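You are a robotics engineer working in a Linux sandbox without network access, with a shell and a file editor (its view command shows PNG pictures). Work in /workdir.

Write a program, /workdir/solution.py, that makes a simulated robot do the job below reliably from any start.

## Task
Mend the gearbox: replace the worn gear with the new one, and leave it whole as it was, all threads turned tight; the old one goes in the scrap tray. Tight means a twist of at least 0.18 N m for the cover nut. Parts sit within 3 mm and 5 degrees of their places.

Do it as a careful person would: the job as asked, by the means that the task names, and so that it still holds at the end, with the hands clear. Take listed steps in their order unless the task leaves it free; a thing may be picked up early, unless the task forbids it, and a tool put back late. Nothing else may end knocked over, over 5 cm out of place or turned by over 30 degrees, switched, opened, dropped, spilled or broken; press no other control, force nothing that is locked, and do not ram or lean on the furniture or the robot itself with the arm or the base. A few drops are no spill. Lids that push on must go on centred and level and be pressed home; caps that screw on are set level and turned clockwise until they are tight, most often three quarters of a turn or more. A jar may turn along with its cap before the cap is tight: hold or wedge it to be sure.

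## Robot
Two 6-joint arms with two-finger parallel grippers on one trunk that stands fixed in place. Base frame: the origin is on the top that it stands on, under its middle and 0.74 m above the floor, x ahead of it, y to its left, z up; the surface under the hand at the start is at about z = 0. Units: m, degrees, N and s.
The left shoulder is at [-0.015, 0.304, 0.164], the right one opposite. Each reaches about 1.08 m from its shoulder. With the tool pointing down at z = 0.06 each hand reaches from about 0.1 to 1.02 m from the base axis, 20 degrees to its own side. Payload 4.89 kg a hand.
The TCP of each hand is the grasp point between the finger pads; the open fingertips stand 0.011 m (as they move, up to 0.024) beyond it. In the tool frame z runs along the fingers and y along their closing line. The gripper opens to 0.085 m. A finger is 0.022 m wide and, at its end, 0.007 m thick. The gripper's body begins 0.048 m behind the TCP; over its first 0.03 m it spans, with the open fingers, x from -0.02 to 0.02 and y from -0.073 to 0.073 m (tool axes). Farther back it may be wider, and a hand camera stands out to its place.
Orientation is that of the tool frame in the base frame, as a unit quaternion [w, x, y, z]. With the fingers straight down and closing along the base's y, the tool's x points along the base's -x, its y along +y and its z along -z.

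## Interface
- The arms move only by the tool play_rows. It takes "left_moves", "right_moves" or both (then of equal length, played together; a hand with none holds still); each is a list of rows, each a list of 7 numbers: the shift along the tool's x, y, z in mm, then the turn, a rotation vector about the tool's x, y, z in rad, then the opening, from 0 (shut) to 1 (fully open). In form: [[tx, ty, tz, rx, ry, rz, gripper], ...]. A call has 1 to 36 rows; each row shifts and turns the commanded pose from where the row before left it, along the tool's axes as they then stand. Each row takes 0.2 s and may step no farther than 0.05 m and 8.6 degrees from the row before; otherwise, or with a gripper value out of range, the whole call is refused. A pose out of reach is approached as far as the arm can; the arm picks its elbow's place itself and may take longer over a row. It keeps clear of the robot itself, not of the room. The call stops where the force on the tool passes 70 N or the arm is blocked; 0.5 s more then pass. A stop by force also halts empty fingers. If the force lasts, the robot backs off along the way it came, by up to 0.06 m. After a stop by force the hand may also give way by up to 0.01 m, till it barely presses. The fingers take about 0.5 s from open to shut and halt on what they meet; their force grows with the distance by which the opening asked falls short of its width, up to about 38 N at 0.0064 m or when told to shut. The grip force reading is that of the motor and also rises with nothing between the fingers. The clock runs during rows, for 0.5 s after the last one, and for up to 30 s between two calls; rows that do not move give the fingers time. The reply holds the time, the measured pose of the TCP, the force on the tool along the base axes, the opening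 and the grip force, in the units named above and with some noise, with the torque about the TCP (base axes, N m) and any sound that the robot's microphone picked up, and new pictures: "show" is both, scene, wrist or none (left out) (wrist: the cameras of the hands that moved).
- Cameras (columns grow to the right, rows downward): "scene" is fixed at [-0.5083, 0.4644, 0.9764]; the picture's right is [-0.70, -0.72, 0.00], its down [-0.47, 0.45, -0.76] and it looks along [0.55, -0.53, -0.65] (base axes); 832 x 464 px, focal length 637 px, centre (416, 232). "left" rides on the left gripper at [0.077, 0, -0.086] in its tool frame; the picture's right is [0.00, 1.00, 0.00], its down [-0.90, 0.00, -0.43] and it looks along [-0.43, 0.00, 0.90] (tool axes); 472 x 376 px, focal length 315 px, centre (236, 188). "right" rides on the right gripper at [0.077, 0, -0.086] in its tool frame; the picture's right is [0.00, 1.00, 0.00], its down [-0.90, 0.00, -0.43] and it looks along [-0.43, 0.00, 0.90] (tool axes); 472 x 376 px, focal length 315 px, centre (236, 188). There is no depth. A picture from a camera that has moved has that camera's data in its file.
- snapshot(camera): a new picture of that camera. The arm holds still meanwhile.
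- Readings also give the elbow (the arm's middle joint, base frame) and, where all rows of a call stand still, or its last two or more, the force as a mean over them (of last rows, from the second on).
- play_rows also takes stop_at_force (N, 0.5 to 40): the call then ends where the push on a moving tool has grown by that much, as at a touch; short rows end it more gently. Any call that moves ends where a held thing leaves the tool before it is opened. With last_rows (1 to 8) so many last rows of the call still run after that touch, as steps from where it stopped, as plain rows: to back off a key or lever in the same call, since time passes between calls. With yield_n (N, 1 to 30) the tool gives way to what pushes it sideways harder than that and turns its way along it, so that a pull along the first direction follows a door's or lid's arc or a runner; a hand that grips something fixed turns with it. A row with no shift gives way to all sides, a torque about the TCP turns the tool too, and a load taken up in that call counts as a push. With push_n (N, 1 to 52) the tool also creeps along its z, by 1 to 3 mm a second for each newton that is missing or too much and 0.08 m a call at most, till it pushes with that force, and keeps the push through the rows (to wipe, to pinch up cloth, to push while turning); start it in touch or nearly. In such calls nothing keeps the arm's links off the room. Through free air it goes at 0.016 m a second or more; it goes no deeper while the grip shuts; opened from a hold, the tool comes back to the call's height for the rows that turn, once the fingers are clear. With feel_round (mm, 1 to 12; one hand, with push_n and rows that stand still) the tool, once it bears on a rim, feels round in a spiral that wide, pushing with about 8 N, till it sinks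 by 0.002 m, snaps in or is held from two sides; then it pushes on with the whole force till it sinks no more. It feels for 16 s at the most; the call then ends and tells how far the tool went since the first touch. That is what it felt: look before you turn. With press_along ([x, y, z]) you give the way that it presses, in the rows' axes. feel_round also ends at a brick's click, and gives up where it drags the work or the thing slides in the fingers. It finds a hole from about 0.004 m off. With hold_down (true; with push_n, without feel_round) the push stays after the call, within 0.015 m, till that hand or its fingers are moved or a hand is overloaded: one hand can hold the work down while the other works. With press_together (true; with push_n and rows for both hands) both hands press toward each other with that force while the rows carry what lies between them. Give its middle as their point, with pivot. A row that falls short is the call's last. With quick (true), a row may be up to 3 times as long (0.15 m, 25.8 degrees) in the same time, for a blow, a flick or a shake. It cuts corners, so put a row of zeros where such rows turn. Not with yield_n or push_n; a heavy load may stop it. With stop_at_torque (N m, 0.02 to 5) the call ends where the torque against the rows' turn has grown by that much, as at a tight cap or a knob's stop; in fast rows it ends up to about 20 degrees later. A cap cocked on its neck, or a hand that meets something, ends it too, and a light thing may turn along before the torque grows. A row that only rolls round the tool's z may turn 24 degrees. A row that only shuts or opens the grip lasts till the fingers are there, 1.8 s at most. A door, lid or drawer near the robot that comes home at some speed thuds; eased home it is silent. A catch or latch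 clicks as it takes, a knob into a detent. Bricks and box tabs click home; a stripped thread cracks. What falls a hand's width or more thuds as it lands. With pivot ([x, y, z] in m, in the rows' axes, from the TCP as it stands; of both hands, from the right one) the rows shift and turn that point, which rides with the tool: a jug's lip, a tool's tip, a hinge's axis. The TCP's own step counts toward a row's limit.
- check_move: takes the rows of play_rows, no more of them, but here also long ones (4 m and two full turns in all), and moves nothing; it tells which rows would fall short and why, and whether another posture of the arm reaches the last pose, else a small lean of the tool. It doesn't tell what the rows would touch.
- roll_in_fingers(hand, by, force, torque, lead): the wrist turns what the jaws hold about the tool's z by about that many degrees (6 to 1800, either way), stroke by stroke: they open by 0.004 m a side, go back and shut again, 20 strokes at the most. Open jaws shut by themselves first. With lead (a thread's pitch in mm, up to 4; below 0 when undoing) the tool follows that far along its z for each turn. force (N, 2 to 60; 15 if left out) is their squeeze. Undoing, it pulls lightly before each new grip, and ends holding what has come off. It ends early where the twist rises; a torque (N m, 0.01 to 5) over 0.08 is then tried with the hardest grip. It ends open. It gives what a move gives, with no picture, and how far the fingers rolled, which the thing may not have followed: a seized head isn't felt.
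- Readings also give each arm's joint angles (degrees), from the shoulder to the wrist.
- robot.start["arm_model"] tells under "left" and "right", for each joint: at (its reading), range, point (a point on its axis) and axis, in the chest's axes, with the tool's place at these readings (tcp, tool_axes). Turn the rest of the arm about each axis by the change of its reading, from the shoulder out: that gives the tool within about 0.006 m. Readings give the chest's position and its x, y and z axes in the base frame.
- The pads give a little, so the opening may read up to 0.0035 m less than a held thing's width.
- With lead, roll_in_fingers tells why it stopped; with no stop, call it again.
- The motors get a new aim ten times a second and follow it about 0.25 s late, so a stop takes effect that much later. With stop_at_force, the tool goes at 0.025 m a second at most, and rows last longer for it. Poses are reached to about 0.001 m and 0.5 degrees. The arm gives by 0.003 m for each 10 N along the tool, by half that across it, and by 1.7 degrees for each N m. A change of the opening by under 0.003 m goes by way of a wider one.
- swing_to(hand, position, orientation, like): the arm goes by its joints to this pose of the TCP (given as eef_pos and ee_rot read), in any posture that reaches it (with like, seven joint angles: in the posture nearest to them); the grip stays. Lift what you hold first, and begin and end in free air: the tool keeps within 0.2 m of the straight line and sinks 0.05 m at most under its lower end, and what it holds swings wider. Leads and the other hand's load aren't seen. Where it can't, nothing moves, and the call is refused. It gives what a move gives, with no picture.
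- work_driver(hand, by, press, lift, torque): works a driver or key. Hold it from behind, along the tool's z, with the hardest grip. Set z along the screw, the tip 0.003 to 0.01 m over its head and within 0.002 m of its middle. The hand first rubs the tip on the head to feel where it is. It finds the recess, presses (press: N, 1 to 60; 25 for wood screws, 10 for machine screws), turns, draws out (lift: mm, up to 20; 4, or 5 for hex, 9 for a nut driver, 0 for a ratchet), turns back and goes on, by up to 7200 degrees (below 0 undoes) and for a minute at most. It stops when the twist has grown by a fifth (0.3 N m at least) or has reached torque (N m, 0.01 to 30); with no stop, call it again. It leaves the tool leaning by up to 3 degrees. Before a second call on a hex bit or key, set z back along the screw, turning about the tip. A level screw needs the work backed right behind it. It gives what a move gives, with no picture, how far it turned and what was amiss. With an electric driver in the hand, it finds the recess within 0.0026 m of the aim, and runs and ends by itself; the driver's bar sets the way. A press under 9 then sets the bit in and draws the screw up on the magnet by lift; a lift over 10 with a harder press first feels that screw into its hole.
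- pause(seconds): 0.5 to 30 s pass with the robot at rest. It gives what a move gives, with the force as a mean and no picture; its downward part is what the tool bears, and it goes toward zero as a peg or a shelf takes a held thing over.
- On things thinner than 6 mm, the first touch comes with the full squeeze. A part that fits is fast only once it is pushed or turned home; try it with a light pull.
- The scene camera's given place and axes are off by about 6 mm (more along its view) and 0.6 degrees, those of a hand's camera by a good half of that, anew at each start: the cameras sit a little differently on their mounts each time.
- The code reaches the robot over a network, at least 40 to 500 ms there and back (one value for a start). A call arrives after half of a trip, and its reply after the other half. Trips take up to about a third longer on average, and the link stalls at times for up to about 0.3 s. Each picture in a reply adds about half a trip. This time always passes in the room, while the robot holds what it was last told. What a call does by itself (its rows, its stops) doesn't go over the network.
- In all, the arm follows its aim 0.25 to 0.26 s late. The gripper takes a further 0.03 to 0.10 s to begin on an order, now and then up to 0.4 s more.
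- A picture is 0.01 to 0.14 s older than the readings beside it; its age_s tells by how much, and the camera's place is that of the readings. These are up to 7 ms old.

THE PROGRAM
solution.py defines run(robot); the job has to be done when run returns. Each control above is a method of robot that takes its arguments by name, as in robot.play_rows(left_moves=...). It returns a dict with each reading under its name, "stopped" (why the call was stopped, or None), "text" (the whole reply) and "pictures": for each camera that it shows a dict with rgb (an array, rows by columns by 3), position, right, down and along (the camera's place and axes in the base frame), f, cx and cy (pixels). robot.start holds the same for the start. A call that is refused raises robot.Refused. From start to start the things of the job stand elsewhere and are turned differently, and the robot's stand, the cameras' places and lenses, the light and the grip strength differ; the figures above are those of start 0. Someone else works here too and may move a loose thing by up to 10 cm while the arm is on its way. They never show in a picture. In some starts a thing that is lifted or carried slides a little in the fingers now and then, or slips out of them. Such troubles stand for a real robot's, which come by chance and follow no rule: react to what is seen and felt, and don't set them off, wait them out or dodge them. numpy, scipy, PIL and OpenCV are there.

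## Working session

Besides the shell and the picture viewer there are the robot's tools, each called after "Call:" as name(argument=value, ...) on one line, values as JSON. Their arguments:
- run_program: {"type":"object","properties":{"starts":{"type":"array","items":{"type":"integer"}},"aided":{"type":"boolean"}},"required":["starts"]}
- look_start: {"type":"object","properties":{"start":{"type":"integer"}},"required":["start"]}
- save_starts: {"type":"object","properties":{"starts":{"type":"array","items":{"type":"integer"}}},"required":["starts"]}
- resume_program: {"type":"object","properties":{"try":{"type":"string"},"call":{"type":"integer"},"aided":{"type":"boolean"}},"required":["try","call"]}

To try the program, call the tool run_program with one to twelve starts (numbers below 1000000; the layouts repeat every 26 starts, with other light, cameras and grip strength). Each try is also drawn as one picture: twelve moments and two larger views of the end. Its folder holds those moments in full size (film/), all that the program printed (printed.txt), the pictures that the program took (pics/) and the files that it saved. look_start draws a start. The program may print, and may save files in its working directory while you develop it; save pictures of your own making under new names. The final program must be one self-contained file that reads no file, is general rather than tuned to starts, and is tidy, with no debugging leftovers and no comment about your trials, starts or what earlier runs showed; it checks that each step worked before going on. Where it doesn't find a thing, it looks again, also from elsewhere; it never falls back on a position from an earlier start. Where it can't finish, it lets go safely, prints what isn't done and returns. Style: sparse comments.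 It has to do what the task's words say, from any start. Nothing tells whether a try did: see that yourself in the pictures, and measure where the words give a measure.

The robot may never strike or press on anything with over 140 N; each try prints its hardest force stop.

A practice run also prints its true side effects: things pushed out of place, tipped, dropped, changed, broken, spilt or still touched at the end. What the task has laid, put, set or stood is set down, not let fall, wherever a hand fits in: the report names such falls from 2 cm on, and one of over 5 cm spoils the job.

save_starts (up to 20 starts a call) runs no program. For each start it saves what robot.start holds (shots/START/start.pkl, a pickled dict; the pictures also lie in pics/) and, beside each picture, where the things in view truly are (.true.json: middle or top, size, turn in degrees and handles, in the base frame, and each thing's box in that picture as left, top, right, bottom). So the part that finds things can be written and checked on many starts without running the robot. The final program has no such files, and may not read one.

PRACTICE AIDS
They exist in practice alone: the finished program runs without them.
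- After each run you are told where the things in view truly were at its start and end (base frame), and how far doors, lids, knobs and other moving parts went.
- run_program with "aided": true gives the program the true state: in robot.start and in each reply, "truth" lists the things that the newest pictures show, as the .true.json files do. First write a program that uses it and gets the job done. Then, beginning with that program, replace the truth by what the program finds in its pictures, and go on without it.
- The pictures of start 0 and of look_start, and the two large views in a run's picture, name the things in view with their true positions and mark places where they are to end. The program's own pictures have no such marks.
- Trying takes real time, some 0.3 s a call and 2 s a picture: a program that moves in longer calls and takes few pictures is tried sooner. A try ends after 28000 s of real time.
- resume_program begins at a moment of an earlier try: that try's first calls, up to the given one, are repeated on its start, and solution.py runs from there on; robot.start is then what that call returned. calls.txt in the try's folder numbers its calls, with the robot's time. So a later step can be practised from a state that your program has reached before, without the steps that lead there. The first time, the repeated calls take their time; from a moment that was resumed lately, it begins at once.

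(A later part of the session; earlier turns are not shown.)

View /workdir/dev/a.png

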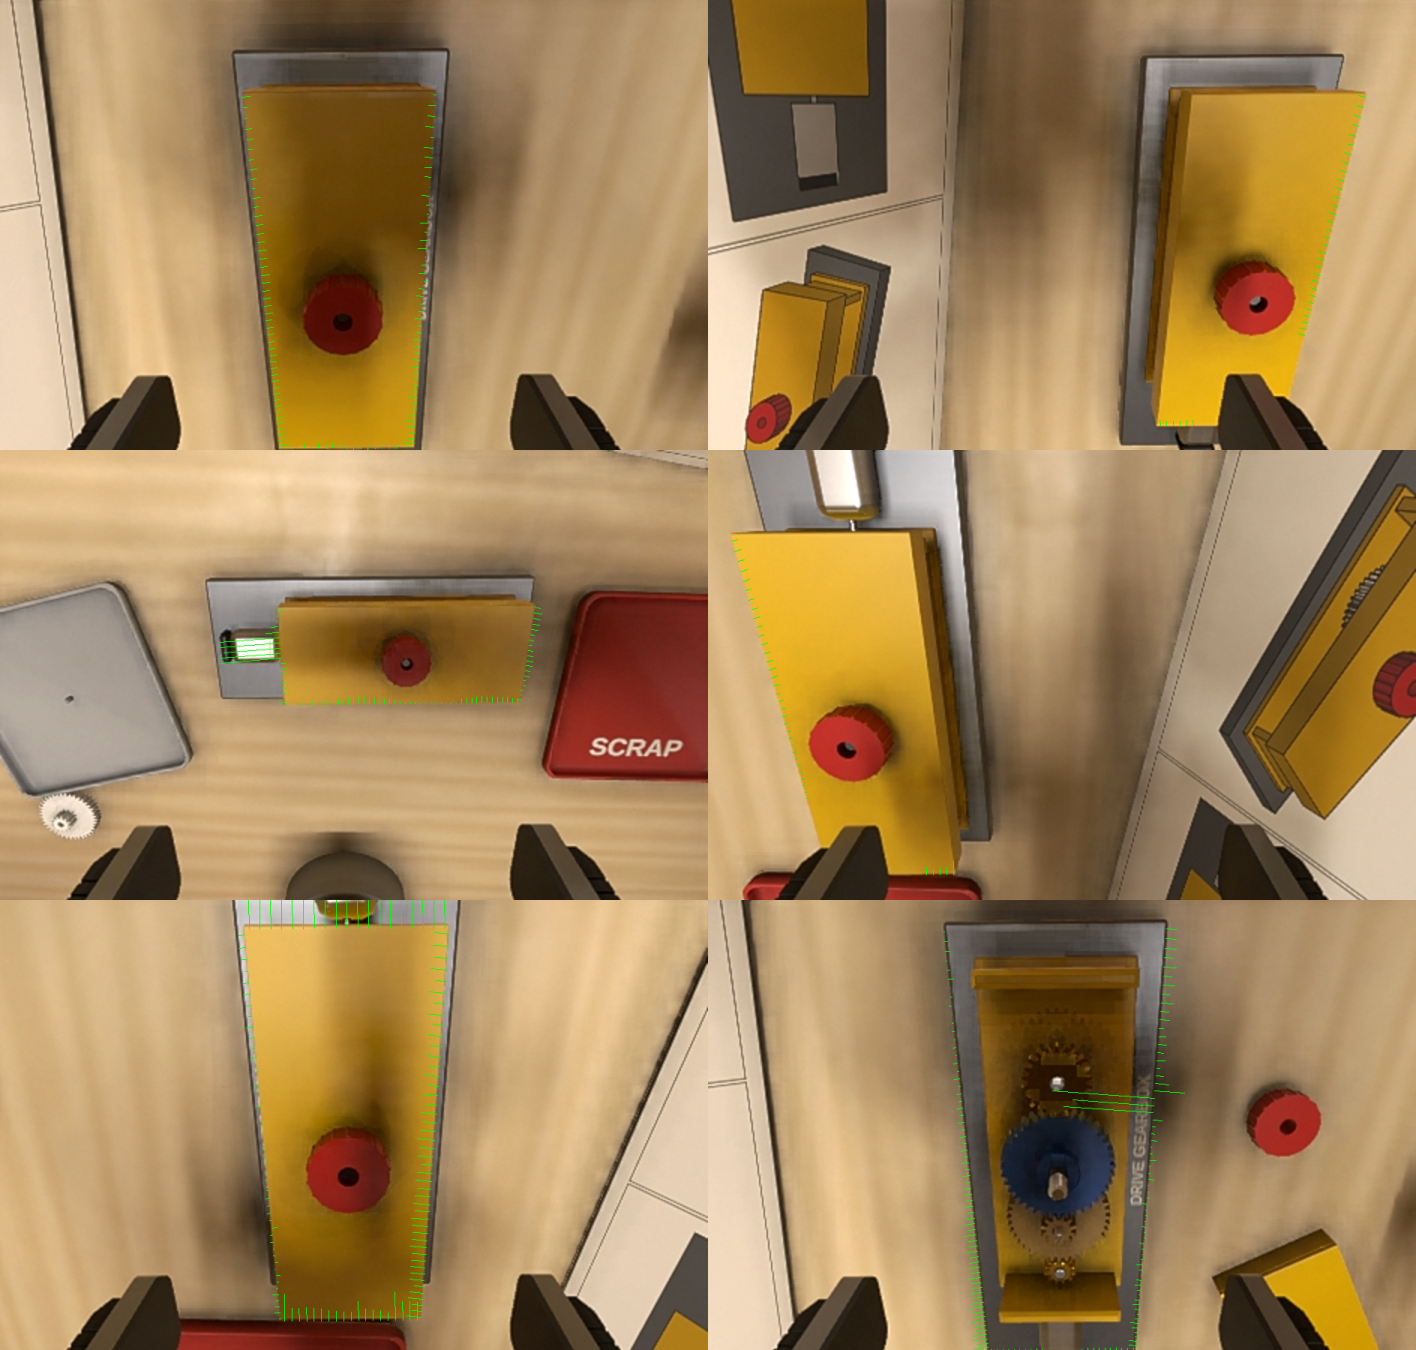

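```bash
cd /workdir; ls; ls src dev runs; wc -l src/*; cat mk.sh; cat src/p1_vision.py
```

```text
__pycache__
dev
mk.sh
pics
runs
shots
solution.py
src
start0
dev:
a.png
b.png
c.png
d.png
e1.py
e2.py
e3.py
e4.py
e5.py
e6.py
e7.py
e8.py
e9.py
kin.py
lay.py
layouts.pkl
logger.py
m0.png
m1.py
m12.png
m18.png
m2.py
m24.png
m6.png
mont.py
sheet.py
sol.py
t1.py
t10.py
t11.py
t12.py
t2.py
t3.py
t4.py
t5.py
t6.py
t7.py
t8.py
t9.py
vt.py
xlib.py

runs:
002_start1
004_start20
005_start20
006_start20
007_start20
008_start20
009_start10
009_start13
009_start2
009_start21
009_start7
009_start9
010_start20
011_start20
012_start20
013_start26
013_start33
013_start35
013_start41
014_start28
014_start32
014_start33
014_start35
014_start36
014_start42
014_start45
014_start47
015_start33
015_start46

src:
p1_vision.py
p2_things.py
p3_hand.py
p4_job.py
  274 src/p1_vision.py
  207 src/p2_things.py
  251 src/p3_hand.py
  377 src/p4_job.py
 1109 total
#!/bin/bash
# mk.sh [extra dev files]: dev build; mk.sh final: clean build
cd /workdir
cat_src() { for f in src/p1_vision.py src/p2_things.py src/p3_hand.py; do cat $f | sed -e :a -e '/^\n*$/{$d;N;ba' -e '}'; echo; echo; done; cat src/p4_job.py; }
if [ "$1" = final ]; then cat_src > solution.py; else { cat_src; cat dev/logger.py "$@"; } > solution.py; fi
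cat_src > dev/sol.py
python3 -m py_compile solution.py && (python3 -m pyflakes dev/sol.py 2>/dev/null; wc -l solution.py)
"""Mends the gearbox: the worn gear goes to the scrap tray, the new one on its shaft.

Lengths are in metres and angles in degrees. The tool always points down, so its pose is
(x, y, z, heading), the heading being the direction from the TCP to the hand's camera.
A thing's pose is that of its underside. The gearbox's frame is centred on the stud, with x
pointing away from the motor.
"""
import copy

import cv2
import numpy as np
from scipy.ndimage import distance_transform_edt, map_coordinates
from scipy.optimize import least_squares
from scipy.spatial.transform import Rotation

CAMERA_PLACE = np.array([0.077, 0.0, -0.086])
CAMERA_AXES = np.array([[0, 1, 0], [-0.9027, 0, -0.4303], [-0.4303, 0, 0.9027]]).T
SHUT, FULL_OPENING = 0.0, 0.085
TRAVEL_HEIGHT = 0.1
ANY_HEADING = np.arange(0.0, 360, 15)

PLATE = (-0.116, 0.080, -0.038, 0.038)
COVER = (-0.069, 0.069, -0.028, 0.028)
TRAY = (-0.065, 0.065, -0.065, 0.065)
STUD_TOP, SHAFT_TOP, TRAY_FLOOR = 0.057, 0.041, 0.004
THREAD_PITCH = 0.001
TIGHT = 0.27


class Trouble(Exception):
    """A step that did not work."""


def unit(angle):
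    a = np.radians(angle)
    return np.stack([np.cos(a), np.sin(a), np.zeros_like(a)], -1)


def spin(angle):
    return np.column_stack([unit(angle), unit(angle + 90), [0, 0, 1]])


def wrap(angle, period=360):
    return (angle + period / 2) % period - period / 2


def ramp(value, low, high):
    return np.clip((value - low) / (high - low), 0, 1)


def apart(a, b):
    return np.hypot(a[0] - b[0], a[1] - b[1])


def placed(points, pose):
    return np.asarray(points) @ spin(pose[3]).T + pose[:3]


def poses(points, headings):
    points, headings = np.broadcast_arrays(np.atleast_2d(points), np.reshape(headings, (-1, 1)))
    return np.column_stack([points, headings[:, 0]])


def grid(xs, ys, z):
    return np.array([(x, y, z) for x in xs for y in ys], float)


def circle(radius, z=0.0, count=16):
    """Points on a circle, and their outward normals."""
    normals = unit(np.arange(count) * 360 / count)
    return radius * normals + [0, 0, z], normals


def rectangle(bounds, z=0.0, grow=0.0, step=0.003):
    """Points on a rectangle's sides, and their outward normals."""
    x0, x1, y0, y1 = np.add(bounds, [-grow, grow, -grow, grow])
    xs, ys = (np.linspace(a, b, 2 * round((b - a) / step) + 1)[1::2] for a, b in ((x0, x1), (y0, y1)))
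    sides = [grid([x1], ys, z), grid(xs, [y1], z), grid([x0], ys, z), grid(xs, [y0], z)]
    normals = [np.tile(unit(90 * i), (len(side), 1)) for i, side in enumerate(sides)]
    return np.vstack(sides), np.vstack(normals)


def frame(bounds, z, grow):
    return rectangle(bounds, z, grow, 0.018)[0]


def finger_reach(width):
    return np.interp(width, [0.026, 0.04, 0.056, 0.069, 0.085], [0.024, 0.023, 0.02, 0.0167, 0.011])


# ---------------------------------------------------------------- pictures

class Camera:
    """What is learned about a hand's camera: how it sits, and the table's colour in it."""

    def __init__(self):
        self.error = np.zeros(6)
        self.calibrated = False
        self.wood = None

    def learn_wood(self, views):
        logs = np.vstack([view.logs[view.clear][::7] for view in views])
        logs = logs[logs[:, 2] > np.percentile(logs[:, 2], 90) - 0.7]
        edges = np.arange(-0.1, 0.7, 0.01)
        density = cv2.GaussianBlur(np.histogram2d(*logs[:, :2].T, (edges, edges))[0], (0, 0), 2.5)
        red, green = np.meshgrid(edges[1:], edges[1:], indexing='ij')
        density *= np.exp(-((red - 0.19) ** 2 + (green - 0.3) ** 2) / (2 * 0.09 ** 2))
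        peak = np.array([red.flat[density.argmax()], green.flat[density.argmax()]])
        self.wood = np.median(logs[np.abs(logs[:, :2] - peak).max(1) < 0.06], 0)


class View:
    """A picture from a hand's camera, with the pixels that the fingers and their load leave clear."""

    def __init__(self, camera, picture, tool, width):
        self.camera, tcp, self.heading = camera, tool[:3], tool[3]
        self.rgb = picture['rgb'].astype(np.float32)
        self.focal = picture['f']
        self.centre = np.array([picture['cx'], picture['cy']]) - 0.5
        self.axes = np.column_stack([picture['right'], picture['down'], picture['along']])
        self.origin = tcp + self.axes @ CAMERA_AXES.T @ CAMERA_PLACE
        r, g, b = cv2.split(np.log(cv2.GaussianBlur(self.rgb, (0, 0), 0.8) + 4))
        self.logs = cv2.merge([r - g, g - b, g])
        self.clear = np.ones(g.shape, bool)
        jaw, tip = width / 2, finger_reach(width)
        for side in (-1, 1):
            sections = [grid([-x, x], side * np.array(ys), z) for x, ys, z in (
                (0.014, (jaw - 0.005, jaw + 0.013), tip + 0.005), (0.014, (jaw - 0.005, jaw + 0.025), tip - 0.035),
                (0.018, (jaw / 2 - 0.005, 0.078), -0.05))]
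            for pair in (sections[:2], sections[1:]):
                self.hide(tcp + np.vstack(pair) @ CAMERA_AXES @ self.axes.T)

    def hide(self, corners):
        corners = corners[(corners - self.origin) @ self.axes[:, 2] > 0.005]
        if len(corners) > 2:
            hull = cv2.convexHull(self.pixels(corners).astype(np.int32))
            self.clear = self.clear & (cv2.fillConvexPoly(np.ones(self.clear.shape, np.uint8), hull, 0) > 0)

    def pixels(self, points, error=None):
        error = self.camera.error if error is None else error
        local = ((points - self.origin) @ self.axes - error[3:]) @ Rotation.from_rotvec(error[:3]).as_matrix()
        return self.centre + self.focal * local[..., :2] / np.maximum(local[..., 2:], 1e-3)

    def sample(self, image, pixels):
        return map_coordinates(image, [pixels[..., 1], pixels[..., 0]], np.float32, order=1)

    def sees(self, pixels):
        return self.sample(self.clear.astype(np.float32), pixels) > 0.99

    def colour(self, name):
        """How well each pixel fits a material, judged against the table's colour."""
        if name.startswith('not '):
            return 1 - self.colour(name[4:])
        rg, gb, light = cv2.split((self.logs - self.camera.wood).astype(np.float32))
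        if name == 'yellow':
            return ramp(gb, 0.18, 0.34) * ramp(rg - 0.15 * gb, 0.22, 0.12)
        if name == 'red':
            return ramp(rg - 0.7 * np.maximum(gb, 0), 0.15, 0.3)
        if name == 'blue':
            return ramp(-rg - gb, 0.6, 0.85)
        if name == 'wood':
            return (ramp(np.abs(rg - 0.3 * gb), 0.11, 0.06) * ramp(gb, -0.17, -0.1) * ramp(gb, 0.28, 0.18)
                    * ramp(light, -1.1, -0.8))
        grey = ramp(-rg - gb, 0.12, 0.26) * ramp(-rg - gb, 0.85, 0.6) * ramp(light, -1.5, -1.1)
        if name == 'white':
            around = cv2.medianBlur(np.clip(128 + 100 * light, 0, 255).astype(np.uint8), 91)
            return grey * ramp(light - (around - 128.0) / 100, 0.03, 0.16)
        return grey

    def tint(self, name):
        """An image that falls off where the material ends."""
        rg, gb, _ = self.camera.wood
        r, g, b = cv2.split(cv2.GaussianBlur(self.rgb, (0, 0), 0.6))
        return {'yellow': g - b * np.exp(gb), 'red': r * np.exp(-rg - 0.1) - g, 'grey': -r}[name]


def top_view(views, colour, xs, ys, z):
    """Mean of a colour over the views on a level grid (0 where unseen), and where it is seen."""
    points = np.stack([*np.meshgrid(xs, ys, indexing='ij'), np.full((len(xs), len(ys)), z)], -1)
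    total, seen = 0, 0
    for view in views:
        pixels = view.pixels(points)
        visible = view.sees(pixels)
        total, seen = total + visible * view.sample(view.colour(colour), pixels), seen + visible
    return np.stack([total / np.maximum(seen, 1), seen > 0]).astype(np.float32)


def match(views, pattern, centre, span, yaws, step):
    """Best score and (x, y, yaw) of a pattern, a list of (colour, points), around a place."""
    pad = int(max(np.hypot(*points[:, :2].T).max() for _, points in pattern) / step) + 2
    count = int(span / step)
    xs, ys = (c + step * np.arange(-count - pad, count + pad + 1) for c in centre[:2])
    maps = {key: top_view(views, key[0], xs, ys, key[1])
            for key in {(colour, z) for colour, points in pattern for z in points[:, 2]}}
    size, best = 2 * count + 1, (0.0, (0.0, 0.0, 0.0))
    for yaw in yaws:
        shares = []
        for colour, points in pattern:
            cells = np.round((points @ spin(yaw).T)[:, :2] / step).astype(int) + pad
            total, seen = sum(maps[colour, z][:, i:i + size, j:j + size] for (i, j), z in zip(cells, points[:, 2]))
            shares.append(total / np.maximum(seen, 0.5 * len(points)))
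        score = cv2.GaussianBlur((np.min(shares, 0) + np.mean(shares, 0)) / 2, (3, 3), 0)
        i, j = np.unravel_index(score.argmax(), score.shape)
        if score[i, j] > best[0]:
            best = (score[i, j], (xs[i + pad], ys[j + pad], yaw))
    return best


def find_edges(view, outline, pose, reach):
    """Where an outline's far-side edges lie in a view, within so many pixels of where they are expected."""
    colour, points, normals = outline
    world, outward = placed(points, pose), normals @ spin(pose[3]).T
    pixels = view.pixels(world)
    tangent = view.pixels(world + 1e-4 * np.cross([0, 0, 1], outward)) - pixels
    tangent /= np.linalg.norm(tangent, axis=1)[:, None]
    across = tangent[:, ::-1] * [-1, 1]
    offsets = np.arange(-reach - 4, reach + 4.1, 0.5)
    lines = pixels[:, None] + offsets[:, None] * across[:, None]
    usable = (((view.origin - world) * outward).sum(1) < 0) & view.sees(lines[:, 0]) & view.sees(lines[:, -1])
    band = np.stack([lines + k * tangent[:, None] for k in (-1.5, 0, 1.5)])
    material, tint = (view.sample(image, band).mean(0) for image in (view.colour(colour), view.tint(colour)))
    slope = tint[:, 7:-9] - tint[:, 9:-7]
    strength = slope * ramp(material[:, :-16], 0.1, 0.5) * ramp(material[:, 16:], 1.1, 0.5)
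    rows, peak = np.arange(len(points)), np.clip(strength.argmax(1), 1, strength.shape[1] - 2)
    before, middle, after = (slope[rows, peak + k] for k in (-1, 0, 1))
    shift = np.clip((after - before) / np.maximum(2 * (2 * middle - before - after), 1e-6), -1, 1)
    edges = pixels + (offsets[peak + 8] + shift / 2)[:, None] * across
    found = usable & (strength[rows, peak] > 1.5)
    return points[found], normals[found], edges[found], across[found], usable.sum()


def fit_outline(views, outline, pose, free=(0, 1, 3), calibrate=False):
    """Refines a pose on the outline's edges; also tells how well they bear it out, from 0 to 1."""
    pose, free, camera = np.array(pose, float), list(free), views[0].camera
    pose_scale, error_scale = np.array([0.01, 0.01, 0.01, 10.0])[free], np.repeat([0.007, 0.004], 3)

    def unpack(values):
        moved = pose.copy()
        moved[free] += values[1:1 + len(free)] * pose_scale
        return moved, values[1 + len(free):] * error_scale if calibrate else camera.error

    def misfit(values):
        moved, error = unpack(values)
        swell = 0.0002 * values[0]
        gaps = [((view.pixels(placed(points + swell * normals, moved), error) - edges) * across).sum(1)
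                for view, (points, normals, edges, across, _) in zip(views, found)]
        return np.concatenate(gaps + [0.3 * values])

    for reach in (20, 12, 6, 4, 3) if calibrate else (10, 5, 3, 3):
        found = [find_edges(view, outline, pose, reach) for view in views]
        start = np.r_[np.zeros(1 + len(free)), camera.error / error_scale if calibrate else []]
        result = least_squares(misfit, start, loss='cauchy', f_scale=reach / 6)
        pose, camera.error = unpack(result.x)
    good = np.vstack([edges[1] for edges in found])[np.abs(result.fun[:-len(start)]) < 1]
    support = (good[:, :2] ** 2).sum(0) / (0.4 * (outline[2][:, :2] ** 2).sum(0))
    return pose, min(len(good) / max(sum(edges[4] for edges in found), 1), *support)


def fit_teeth(view, centre, span):
    """Centre of a level 40-tooth gear whose top face is at the given height, and how plainly it shows."""
    ring = circle(0.0198, count=160)[0]
    wave = np.exp(0.5j * np.pi * np.arange(160))
    light = np.log(view.rgb.mean(2) + 8)
    for step in (0.0008, 0.0002, 0.00005):
        offsets = np.arange(-span, span + step / 2, step)
        centres = centre + grid(offsets, offsets, 0)
        pixels = view.pixels(centres[:, None] + ring)
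        rings = view.sample(light, pixels)
        rings = np.tanh((rings - (np.roll(rings, 2, 1) + np.roll(rings, -2, 1)) / 2) / 0.15) * view.sees(pixels)
        strength = np.abs(rings @ wave) / np.sqrt(80 * ((rings ** 2).sum(1) + 8))
        centre, span = centres[strength.argmax()], step
    return centre, strength.max()
```

```bash
cd /workdir; cat src/p2_things.py; cat src/p3_hand.py
```

```text
# ---------------------------------------------------------------- things

class Thing:
    """Something on the table: its bulk, how it looks, and where it was last seen."""
    yaws = [0]
    look_ahead = 0.02
    kind = outline = None

    def __init__(self, name, bounds, height, pose=None):
        self.name, self.bounds, self.height, self.pose = name, bounds, height, pose

    def corners(self, pose, grow=0.0):
        xs, ys = np.add(self.bounds, [-grow, grow, -grow, grow]).reshape(2, 2)
        return placed(np.vstack([grid(xs, ys, -grow), grid(xs, ys, self.height + grow)]), pose)

    def distance(self, points):
        local = (points - self.pose[:3]) @ spin(self.pose[3])
        x0, x1, y0, y1 = self.bounds
        gap = np.maximum([x0, y0, -1] - local, local - [x1, y1, self.height])
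        return np.linalg.norm(np.maximum(gap, 0), axis=-1) + np.minimum(gap.max(-1), 0)

    def spot(self, views, span=0.42, near=False):
        """Takes the best place for it in the views as its pose, if that is good enough."""
        centre, step, yaws = (0.15, 0.0), 0.004, self.yaws
        if near:
            centre, step, yaws = self.pose, 0.002, self.pose[3] + (np.arange(-30, 31, 3) if len(yaws) > 1 else np.zeros(1))
        score, (x, y, yaw) = match(views, self.pattern, centre, span, yaws, step)
        if score > 0.6:
            self.pose = np.array([x, y, 0.0, yaw])
        return score > 0.6

    def measure(self, view):
        """Updates the pose from a close view; tells whether it is there."""
        for searching in (False, True):
            if searching and not self.spot([view], 0.05, near=True):
                break
            pose, fit = fit_outline([view], self.outline, self.pose, (0, 1, 3) if len(self.yaws) > 1 else (0, 1))
            if fit > 0.6:
                self.pose = pose
                return True
        return False

    def look_poses(self):
        return poses(self.pose[:3] * [1, 1, 0] - (CAMERA_PLACE[0] - self.look_ahead) * unit(ANY_HEADING)
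                     + [0, 0, TRAVEL_HEIGHT], ANY_HEADING)

    def poses_across(self, along, half_width, height):
        """Looks with the camera just inside one long edge, so that all four edges show against what is below."""
        aside = CAMERA_PLACE[0] - half_width + 0.01
        points = np.vstack([grid([along], [-aside, aside], z) for z in (height, height + 0.04)])
        return poses(placed(points, self.pose), self.pose[3] + np.array([90, -90, 90, -90]))


class Leaflet(Thing):
    """The leaning board. It faces the work, so its frame is set well in front of it, with x pointing at it."""
    yaws = np.arange(0, 360, 3)
    FRONT, SLOPE = 0.2, 0.717

    def __init__(self):
        super().__init__('leaflet', (self.FRONT, self.FRONT + 0.2, -0.215, 0.215), 0.27)
        across = np.linspace(-0.2, 0.2, 15)
        self.pattern = [('wood', grid([self.FRONT - 0.007], across, 0)),
                        ('not wood', self.face([0.008, 0.015, 0.03], across)),
                        ('not wood', self.face([0.03, 0.06], [-0.2, -0.17, 0.17, 0.2])),
                        ('wood', self.face([0.015, 0.03, 0.06], [-0.225, 0.225])),
                        ('grey', self.face([0.015, 0.03, 0.1], across))]

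    def face(self, heights, ys):
        return np.vstack([grid([self.FRONT + self.SLOPE * z], ys, z) for z in heights])

    def corners(self, pose, grow=0.0):
        return placed(self.face(np.linspace(0, self.height, 10), np.linspace(-0.215, 0.215, 9)), pose)

    def distance(self, points):
        x, _, z = np.moveaxis((points - self.pose[:3]) @ spin(self.pose[3]), -1, 0)
        return np.maximum(super().distance(points), (self.FRONT + self.SLOPE * z - x) / np.hypot(1, self.SLOPE)) - 0.01


class Tray(Thing):
    kind = 'red'
    yaws = np.arange(0, 90, 6)

    def __init__(self, name, colour):
        super().__init__(name, TRAY, 0.012)
        self.pattern = [(colour, frame(TRAY, 0.006, -0.006)), (colour, frame(TRAY, 0.006, -0.035)),
                        ('not ' + colour, frame(TRAY, 0.006, 0.008))]

    def measure(self, view):
        return self.spot([view], 0.1, near=True)

    def look_poses(self):
        return poses(self.pose[:3] + [0, 0, 0.14], ANY_HEADING)


class Box(Thing):
    """The gearbox: measured on its cover while that is on, else on its base plate."""
    kind = 'yellow'
    yaws = np.arange(0, 360, 5)

    def __init__(self, cover):
        super().__init__('gearbox', PLATE, 0.061)
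        self.cover = cover

    @property
    def pattern(self):
        motor_end = ('grey', grid([-0.108, -0.095, -0.082], [-0.03, -0.02, 0.02, 0.03], 0.008))
        if self.cover.seated:
            return [('yellow', frame(COVER, 0.047, -0.005)), ('not yellow', frame(COVER, 0.047, 0.008)), motor_end]
        return [('grey', frame(PLATE, 0.008, -0.005)), ('not grey', frame(PLATE, 0.008, 0.007)),
                ('yellow', grid(np.linspace(-0.055, 0.055, 8), [-0.023, 0.023], 0.012))]

    @property
    def outline(self):
        return ('yellow', *rectangle(COVER, 0.047)) if self.cover.seated else ('grey', *rectangle(PLATE, 0.008, 0.0004))

    def look_poses(self):
        return self.poses_across(0.01, COVER[3] if self.cover.seated else PLATE[3], 0.14)


class Part(Thing):
    """A part of the gearbox.

    seat: its place in the gearbox's frame; rest: how high its underside is when it first meets the
    stud or shaft; hold: the TCP's height over its underside; width: where the fingers take it.
    """

    def __init__(self, name, bounds, height, seat, rest, hold, width):
        super().__init__(name, bounds, height)
        self.seat, self.rest, self.hold, self.width = np.array(seat), rest, hold, width
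        self.opening = width + 0.014
        self.seated = True

    def seat_pose(self, box):
        return np.r_[placed(self.seat, box.pose), box.pose[3]]

    def headings(self, pose, seated):
        return ANY_HEADING


class Nut(Part):
    kind = 'red'
    look_ahead = 0.008

    def __init__(self):
        super().__init__('cover nut', (-0.013, 0.013) * 2, 0.014, (0, 0, 0.047), STUD_TOP, 0.027, 0.026)
        self.pattern = [('red', circle(0.009, 0.014)[0]), ('not red', circle(0.019, 0.014)[0])]
        self.outline = ('red', *circle(0.013, 0.014, 48))

    def in_seat(self, view, box):
        middle = self.seat_pose(box) + [0, 0, 0.003, 0]
        return view.sample(view.colour('red'), view.pixels(placed(self.pattern[0][1], middle))).mean() > 0.6


class Cover(Part):
    kind = 'yellow'
    yaws = np.arange(0, 180, 5)

    def __init__(self):
        super().__init__('cover', COVER, 0.015, (0, 0, 0.032), STUD_TOP - 0.011, 0.023, 0.056)
        self.pattern = [('yellow', frame(COVER, 0.015, -0.005)), ('not yellow', frame(COVER, 0.015, 0.008)),
                        ('not grey', frame(COVER, 0.015, 0.02))]
        self.outline = ('yellow', *rectangle(COVER, 0.015))

    def spot(self, views, span=0.42, near=False):
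        yaw = self.pose[3]
        found = super().spot(views, span, near)
        self.pose[3] = yaw + wrap(self.pose[3] - yaw, 180)
        return found

    def in_seat(self, view, box):
        expected = self.seat_pose(box)
        pose, fit = fit_outline([view], self.outline, expected)
        return fit > 0.6 and apart(pose, expected) < 0.003 and abs(pose[3] - expected[3]) < 3

    def headings(self, pose, seated):
        return pose[3] + np.array([0.0, 180.0])

    def look_poses(self):
        return self.poses_across(0, COVER[3], 0.11)


class Gear(Part):
    """Taken by its hub or pinion with the fingertips on the disc, so that it cannot tip in them."""
    kind = 'gear'
    DISC = 0.008

    def __init__(self, name, colour, height, seat, rest, width):
        super().__init__(name, (-0.021, 0.021) * 2, height, seat, rest, self.DISC + 0.024, width)
        self.opening = 0.026
        self.pattern = [(colour, np.vstack([circle(r, 0.01)[0] for r in (0.011, 0.015)])),
                        ('not ' + colour, circle(0.028, 0.01)[0])]

    def headings(self, pose, seated):
        return pose[3] + np.add.outer([0, 180], [0, -15, 15, -30, 30]).ravel() if seated else ANY_HEADING

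    def measure(self, view):
        centre, strength = fit_teeth(view, np.r_[self.pose[:2], 0.01], 0.04)
        if strength > 0.5:
            self.pose = np.r_[centre[:2], 0, 0]
        return strength > 0.5

    def in_seat(self, view, box):
        expected = self.seat_pose(box)[:3] + [0, 0, self.DISC]
        centre, strength = fit_teeth(view, expected, 0.004)
        return strength > 0.4 and apart(centre, expected) < 0.0015


# ---------------------------------------------------------------- arms

MAST = np.array([(-0.25 * z, 0, z) for z in np.arange(0, 1.1, 0.025)])
MAST_RADII = np.where(MAST[:, 2] < 0.02, 0.063, 0.046)


class Hand:
    """One arm: its readings, a model of its bulk, and its moves."""

    def __init__(self, robot, name):
        self.robot, self.name = robot, name
        self.base = np.add(robot.start['chest position'], robot.start['arm_model'][name]['point'][0])
        self.side = np.sign(self.base[1])
        self.camera = Camera()
        self.other, self.obstacles = None, []
        self.load, self.load_offset = None, None
        self.read(robot.start)
        self.opening = self.width
        self.way_to_rest = np.array([(0.27, 0, 0.42, 180), (0.2, 0, 0.62, 180), (0.1, 0.14, 0.69, 180),
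                                     (-0.01, 0.16, 0.705, 180)]) * [1, self.side, 1, 1]
        self.rest, self.resting = self.way_to_rest[-1], False
        # A wall may be close by: the arm keeps within its shoulder's width, or that at which it began.
        centres, radii, _ = self.body(self.pose[None], self.width)
        self.span = max(abs(self.base[1]) + 0.088, (self.side * centres[0, :, 1] + radii).max())

    def read(self, reply):
        w, x, y, z = reply[self.name + '_ee_rot']
        self.axes = Rotation.from_quat([x, y, z, w]).as_matrix()
        heading = np.degrees(np.arctan2(self.axes[1, 0], self.axes[0, 0]))
        self.pose = self.unwound(poses(reply[self.name + '_eef_pos'], heading))[0]
        self.width = reply[self.name + '_gripper_width']
        self.reply = reply

    # The arm's bulk

    def pan(self, tools):
        x, y = (tools[:, :2] - self.base[:2]).T
        return np.degrees(np.arctan2(-self.side * y, x) - np.arcsin(np.minimum(0.134 / np.hypot(x, y), 1)))

    def unwound(self, tools):
        """The poses with their headings on the turn that the last joint can give."""
        middle = 180 - self.side * self.pan(tools)
        return np.column_stack([tools[:, :3], middle + wrap(tools[:, 3] - middle)])

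    def body(self, tools, opening, load=None):
        """Spheres (centres, radii) that cover the arm at each pose, and whether its joints allow the pose."""
        up, pan = np.array([0, 0, 1.0]), self.pan(tools)
        out, offset = unit(-self.side * pan), unit(-self.side * (pan + 90))
        wrist = tools[:, :3] + 0.242 * up - 0.1 * out
        along, rise = ((wrist - self.base) * out).sum(1), wrist[:, 2] - self.base[2]
        span = np.hypot(along, rise)
        lean = np.arctan2(along, rise) - np.arccos(np.clip((0.425 ** 2 + span ** 2 - 0.392 ** 2) / (0.85 * span), -1, 1))
        elbow = self.base + 0.425 * (np.sin(lean)[:, None] * out + np.cos(lean)[:, None] * up)
        allowed = (span > 0.2) & (span < 0.805) & (along > 0.06) & (np.abs(tools[:, 3] - 180 + self.side * pan) < 168)

        base = np.broadcast_to(self.base, wrist.shape)
        shoulder, upper, fore = base + 0.138 * offset, elbow + 0.138 * offset, wrist - 0.127 * offset
        balls = [(base, 0.075), (base - 0.09 * up, 0.08), (shoulder, 0.075), (upper, 0.065),
                 (elbow + 0.027 * offset, 0.056), (fore, 0.06), (wrist, 0.047), ((fore + wrist) / 2, 0.045)]
        balls += [(shoulder + t * (upper - shoulder), 0.058) for t in np.linspace(0.15, 0.85, 6)]
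        balls += [(elbow + t * (fore - elbow), 0.042) for t in np.linspace(0.15, 0.85, 6)]

        jaw, tip = opening / 2, 0.004 - finger_reach(opening)
        hand = [(0, 0, 0.07, 0.025), (0, 0, 0.115, 0.04), (0, 0, 0.165, 0.045), (0, 0, 0.245, 0.06),
                (-0.04, 0, 0.11, 0.022), (0.068, 0, 0.1, 0.026)]
        for s in (-1, 1):
            hand += [(-0.007, s * (jaw + 0.004), tip, 0.0045), (0.007, s * (jaw + 0.004), tip, 0.0045),
                     (0, s * (jaw + 0.007), tip + 0.018, 0.012), (0, s * (jaw + 0.016), 0.035, 0.017),
                     (0, s * 0.048, 0.065, 0.024)]
        if load is not None:
            hand += [(x, y, 0.007 - load.hold, 0.007) for x, y, _ in frame(load.bounds, 0, -0.006)]
        ahead, aside = unit(tools[:, 3]), unit(tools[:, 3] + 90)
        balls += [(tools[:, :3] + x * ahead + y * aside + z * up, radius) for x, y, z, radius in hand]
        return np.stack([centre for centre, _ in balls], 1), np.array([radius for _, radius in balls]), allowed

    def clearance(self, tools, opening, load=None, things=()):
        """The least gap at each pose, with the other arm at rest; negative where the pose is ruled out."""
        centres, radii, allowed = self.body(tools, opening, load)
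        centres, radii = centres[:, 2:], radii[2:]
        gaps = [self.span - self.side * centres[..., 1]]
        gaps += [thing.distance(centres) for thing in (*self.obstacles, *things) if thing.pose is not None]
        other, other_radii, _ = self.other.body(self.other.rest[None], FULL_OPENING)
        fixed, fixed_radii = np.vstack([other[0], MAST]), np.r_[other_radii + 0.015, MAST_RADII]
        gaps.append((np.linalg.norm(centres[:, :, None] - fixed, axis=-1) - fixed_radii).min(-1))
        return np.where(allowed, (np.min(gaps, 0) - radii).min(1), -1.0)

    def room(self, tools, opening, load=None, things=()):
        """The least gap at each pose and on the way down to it."""
        above = np.maximum(tools, [-np.inf, -np.inf, TRAVEL_HEIGHT, -np.inf])
        return np.minimum(self.clearance(tools, opening, load, things), self.clearance(above, opening, load))

    def ranked(self, tools, opening, load=None, things=(), costs=0.0):
        tools = self.unwound(tools)
        return self.order(tools, self.room(tools, opening, load, things), costs)

    def order(self, tools, room, costs=0.0):
        """The free poses among these, the roomy ones that need little turning first."""
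        costs = costs + np.abs(tools[:, 3] - self.pose[3]) / 180 + 2 * ramp(room, 0.015, 0.0)
        return [tools[i] for i in np.argsort(costs, kind='stable') if room[i] > 0]

    def route(self, goal, opening):
        """Corners of a free way to the goal that passes over the low things, or None."""
        for height in (TRAVEL_HEIGHT, 0.14, 0.2, 0.27, 0.35):
            first, last = (np.r_[p[:2], max(p[2], height), p[3]] for p in (self.pose, goal))
            middle = (first + last) / 2
            detours = [[]] + [[np.r_[x, y, middle[2:]]] for y in (middle[1], 0) for x in (0.15, 0.22, 0.3)]
            detours += [[np.r_[x, first[1:]], np.r_[x, last[1:]]] for x in (0.15, 0.22)]
            for detour in detours:
                corners = np.array([self.pose, first, *detour, last, goal])
                path = np.vstack([np.linspace(a, b, 2 + int(np.abs((b - a) / [0.012, 0.012, 0.012, 8]).max()))
                                  for a, b in zip(corners, corners[1:])])
                room = self.clearance(path, opening, self.load)
                free = np.argmax(room > 0)
                if room[free:].min() > 0 and room.min() > min(room[0], 0) - 0.003:
                    return corners[1:]
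        return None

    # Moves

    def row(self, shift=(0, 0, 0), turn=(0, 0, 0)):
        return [*map(float, np.multiply(shift, 1000)), *map(float, turn), min(self.opening / FULL_OPENING, 1.0)]

    def rows(self, corners, step=0.045, turn=8.0):
        """Rows along straight lines through the corners, which also level the tool."""
        rows, pose, axes = [], self.pose, self.axes
        for corner in corners:
            count = int(np.ceil(max(np.linalg.norm(corner[:3] - pose[:3]) / step, abs(corner[3] - pose[3]) / turn)))
            for ahead in np.linspace(pose, corner, count + 1)[1:]:
                aim = spin(ahead[3]) * [1, -1, -1]
                swing = Rotation.from_matrix(axes.T @ aim).as_rotvec()
                swing *= min(1.0, np.radians(turn + 0.5) / max(np.linalg.norm(swing), 1e-9))
                rows.append(self.row(axes.T @ (ahead[:3] - pose[:3]), swing))
                pose, axes = ahead, axes @ Rotation.from_rotvec(swing).as_matrix()
        return rows or [self.row()]

    def play(self, rows, **options):
        """Plays the rows and tells why they were stopped, if they were."""
        for i in range(0, len(rows), 36):
            last = i + 36 >= len(rows)
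            self.read(self.robot.play_rows(**{self.name + '_moves': rows[i:i + 36]},
                                           **{k: v for k, v in options.items() if last or k != 'show'}))
            if self.load and self.lost():
                raise Trouble(f'the {self.load.name} slipped out of the fingers')
            if self.reply['stopped']:
                break
        return self.reply['stopped']

    def go(self, goals, opening=None, hover=0.0, must=True, **options):
        """Goes to the first of the goals to which there is a free way, or stops that far above it."""
        if self.resting:
            self.play(self.rows(self.way_to_rest[-2::-1]))
            self.resting = False
        opening = self.opening if opening is None else opening
        width = max(opening, self.width)
        for goal in goals[:8]:
            corners = self.route(goal, width)
            if corners is None:
                continue
            if 'fall short' in self.robot.check_move(**{self.name + '_moves': self.rows(corners, 1.0, 60)})['text']:
                continue
            corners[-1, 2] += hover
            step = 0.03 if self.load else 0.045
            rise = self.rows(corners[:1], step) if corners[0, 2] > self.pose[2] else []
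            self.opening = opening
            stop = self.play(rise + self.rows(corners, step)[len(rise):] + [self.row()], **options)
            if stop or np.linalg.norm(self.pose[:3] - corners[-1, :3]) > 0.008:
                raise Trouble(f'the {self.name} hand did not get there ({stop})')
            return True
        if must:
            raise Trouble(f'the {self.name} hand has no free way')
        return False

    def retire(self):
        self.go(self.way_to_rest[:1], FULL_OPENING)
        stop = self.play(self.rows(self.way_to_rest[1:]))
        self.resting = True
        if stop:
            raise Trouble(f'the {self.name} arm did not get out of the way ({stop})')

    def shift(self, goal, step=0.02, **options):
        return self.play(self.rows([np.array(goal, float)], step), **options)

    def align(self, goal, tolerance=0.0005):
        for _ in range(4):
            if apart(self.pose, goal) < tolerance and abs(self.pose[2] - goal[2]) < 0.0015:
                break
            self.shift(goal)

    def roll(self, angle, step=23.0, lead=0.0, **options):
        count = int(np.ceil(abs(angle) / step))
        if abs(angle) > 0.5:
            row = self.row((0, 0, -lead * angle / count / 360), (0, 0, -np.radians(angle / count)))
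            return self.play([row] * count, **options)

    def stroke(self, opening):
        """The lowest and highest heading to which the tool can roll where it is."""
        ends = []
        for way in (-5, 5):
            tools = poses(self.pose[:3], self.pose[3] + way * np.arange(72))
            free = np.r_[True, self.clearance(tools[1:], opening) > 0]
            ends.append(tools[max(np.argmin(free) - 2, 0), 3])
        return ends

    def grip(self, opening):
        self.opening = opening
        self.play([self.row()] * 2)

    def settle(self, lowest, force=4.0, **options):
        """Creeps down till the tool bears on something; tells whether it does above the lowest height."""
        while self.pose[2] > lowest:
            before = self.pose[2]
            self.play([self.row()] * int(np.clip((before - lowest) / 0.0014, 3, 14)), push_n=force, **options)
            if before - self.pose[2] < 0.0005 or self.force()[2] > 0.6 * force:
                return True
        return False

    def tug(self):
        """Pulls up lightly, and tells whether what the fingers hold is fast."""
        self.play([self.row((0, 0, -0.002))] + [self.row()] * 3)
        fast = self.force()[2] < -1.5
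        if fast:
            self.play([self.row((0, 0, 0.0005))])
        return fast

    def take(self, part):
        along = (part.pose[:3] - self.pose[:3]) @ unit(self.pose[3])
        turn = 180 * np.round((part.pose[3] - self.pose[3]) / 180)
        self.load, self.load_offset = part, np.array([along, 0, -part.hold, turn])

    def lost(self):
        return self.width < self.load.width - 0.006

    def tool_for(self, pose):
        """The TCP's pose, at its present heading, that has the load at this place."""
        return np.r_[pose[:3] - spin(self.pose[3]) @ self.load_offset[:3], self.pose[3]]

    def release(self):
        part, self.load = self.load, None
        part.pose = np.r_[placed(self.load_offset[:3], self.pose)[:2], 0, self.pose[3] + self.load_offset[3]]
        self.grip(part.opening)

    def force(self):
        return np.array(self.reply.get(self.name + '_mean force') or self.reply[self.name + '_force'])

    def view(self):
        view = View(self.camera, self.reply['pictures'][self.name], self.pose, self.width)
        if self.load is not None:
            view.hide(self.load.corners(self.pose - [0, 0, self.load.hold, 0], 0.004))
        return view
```

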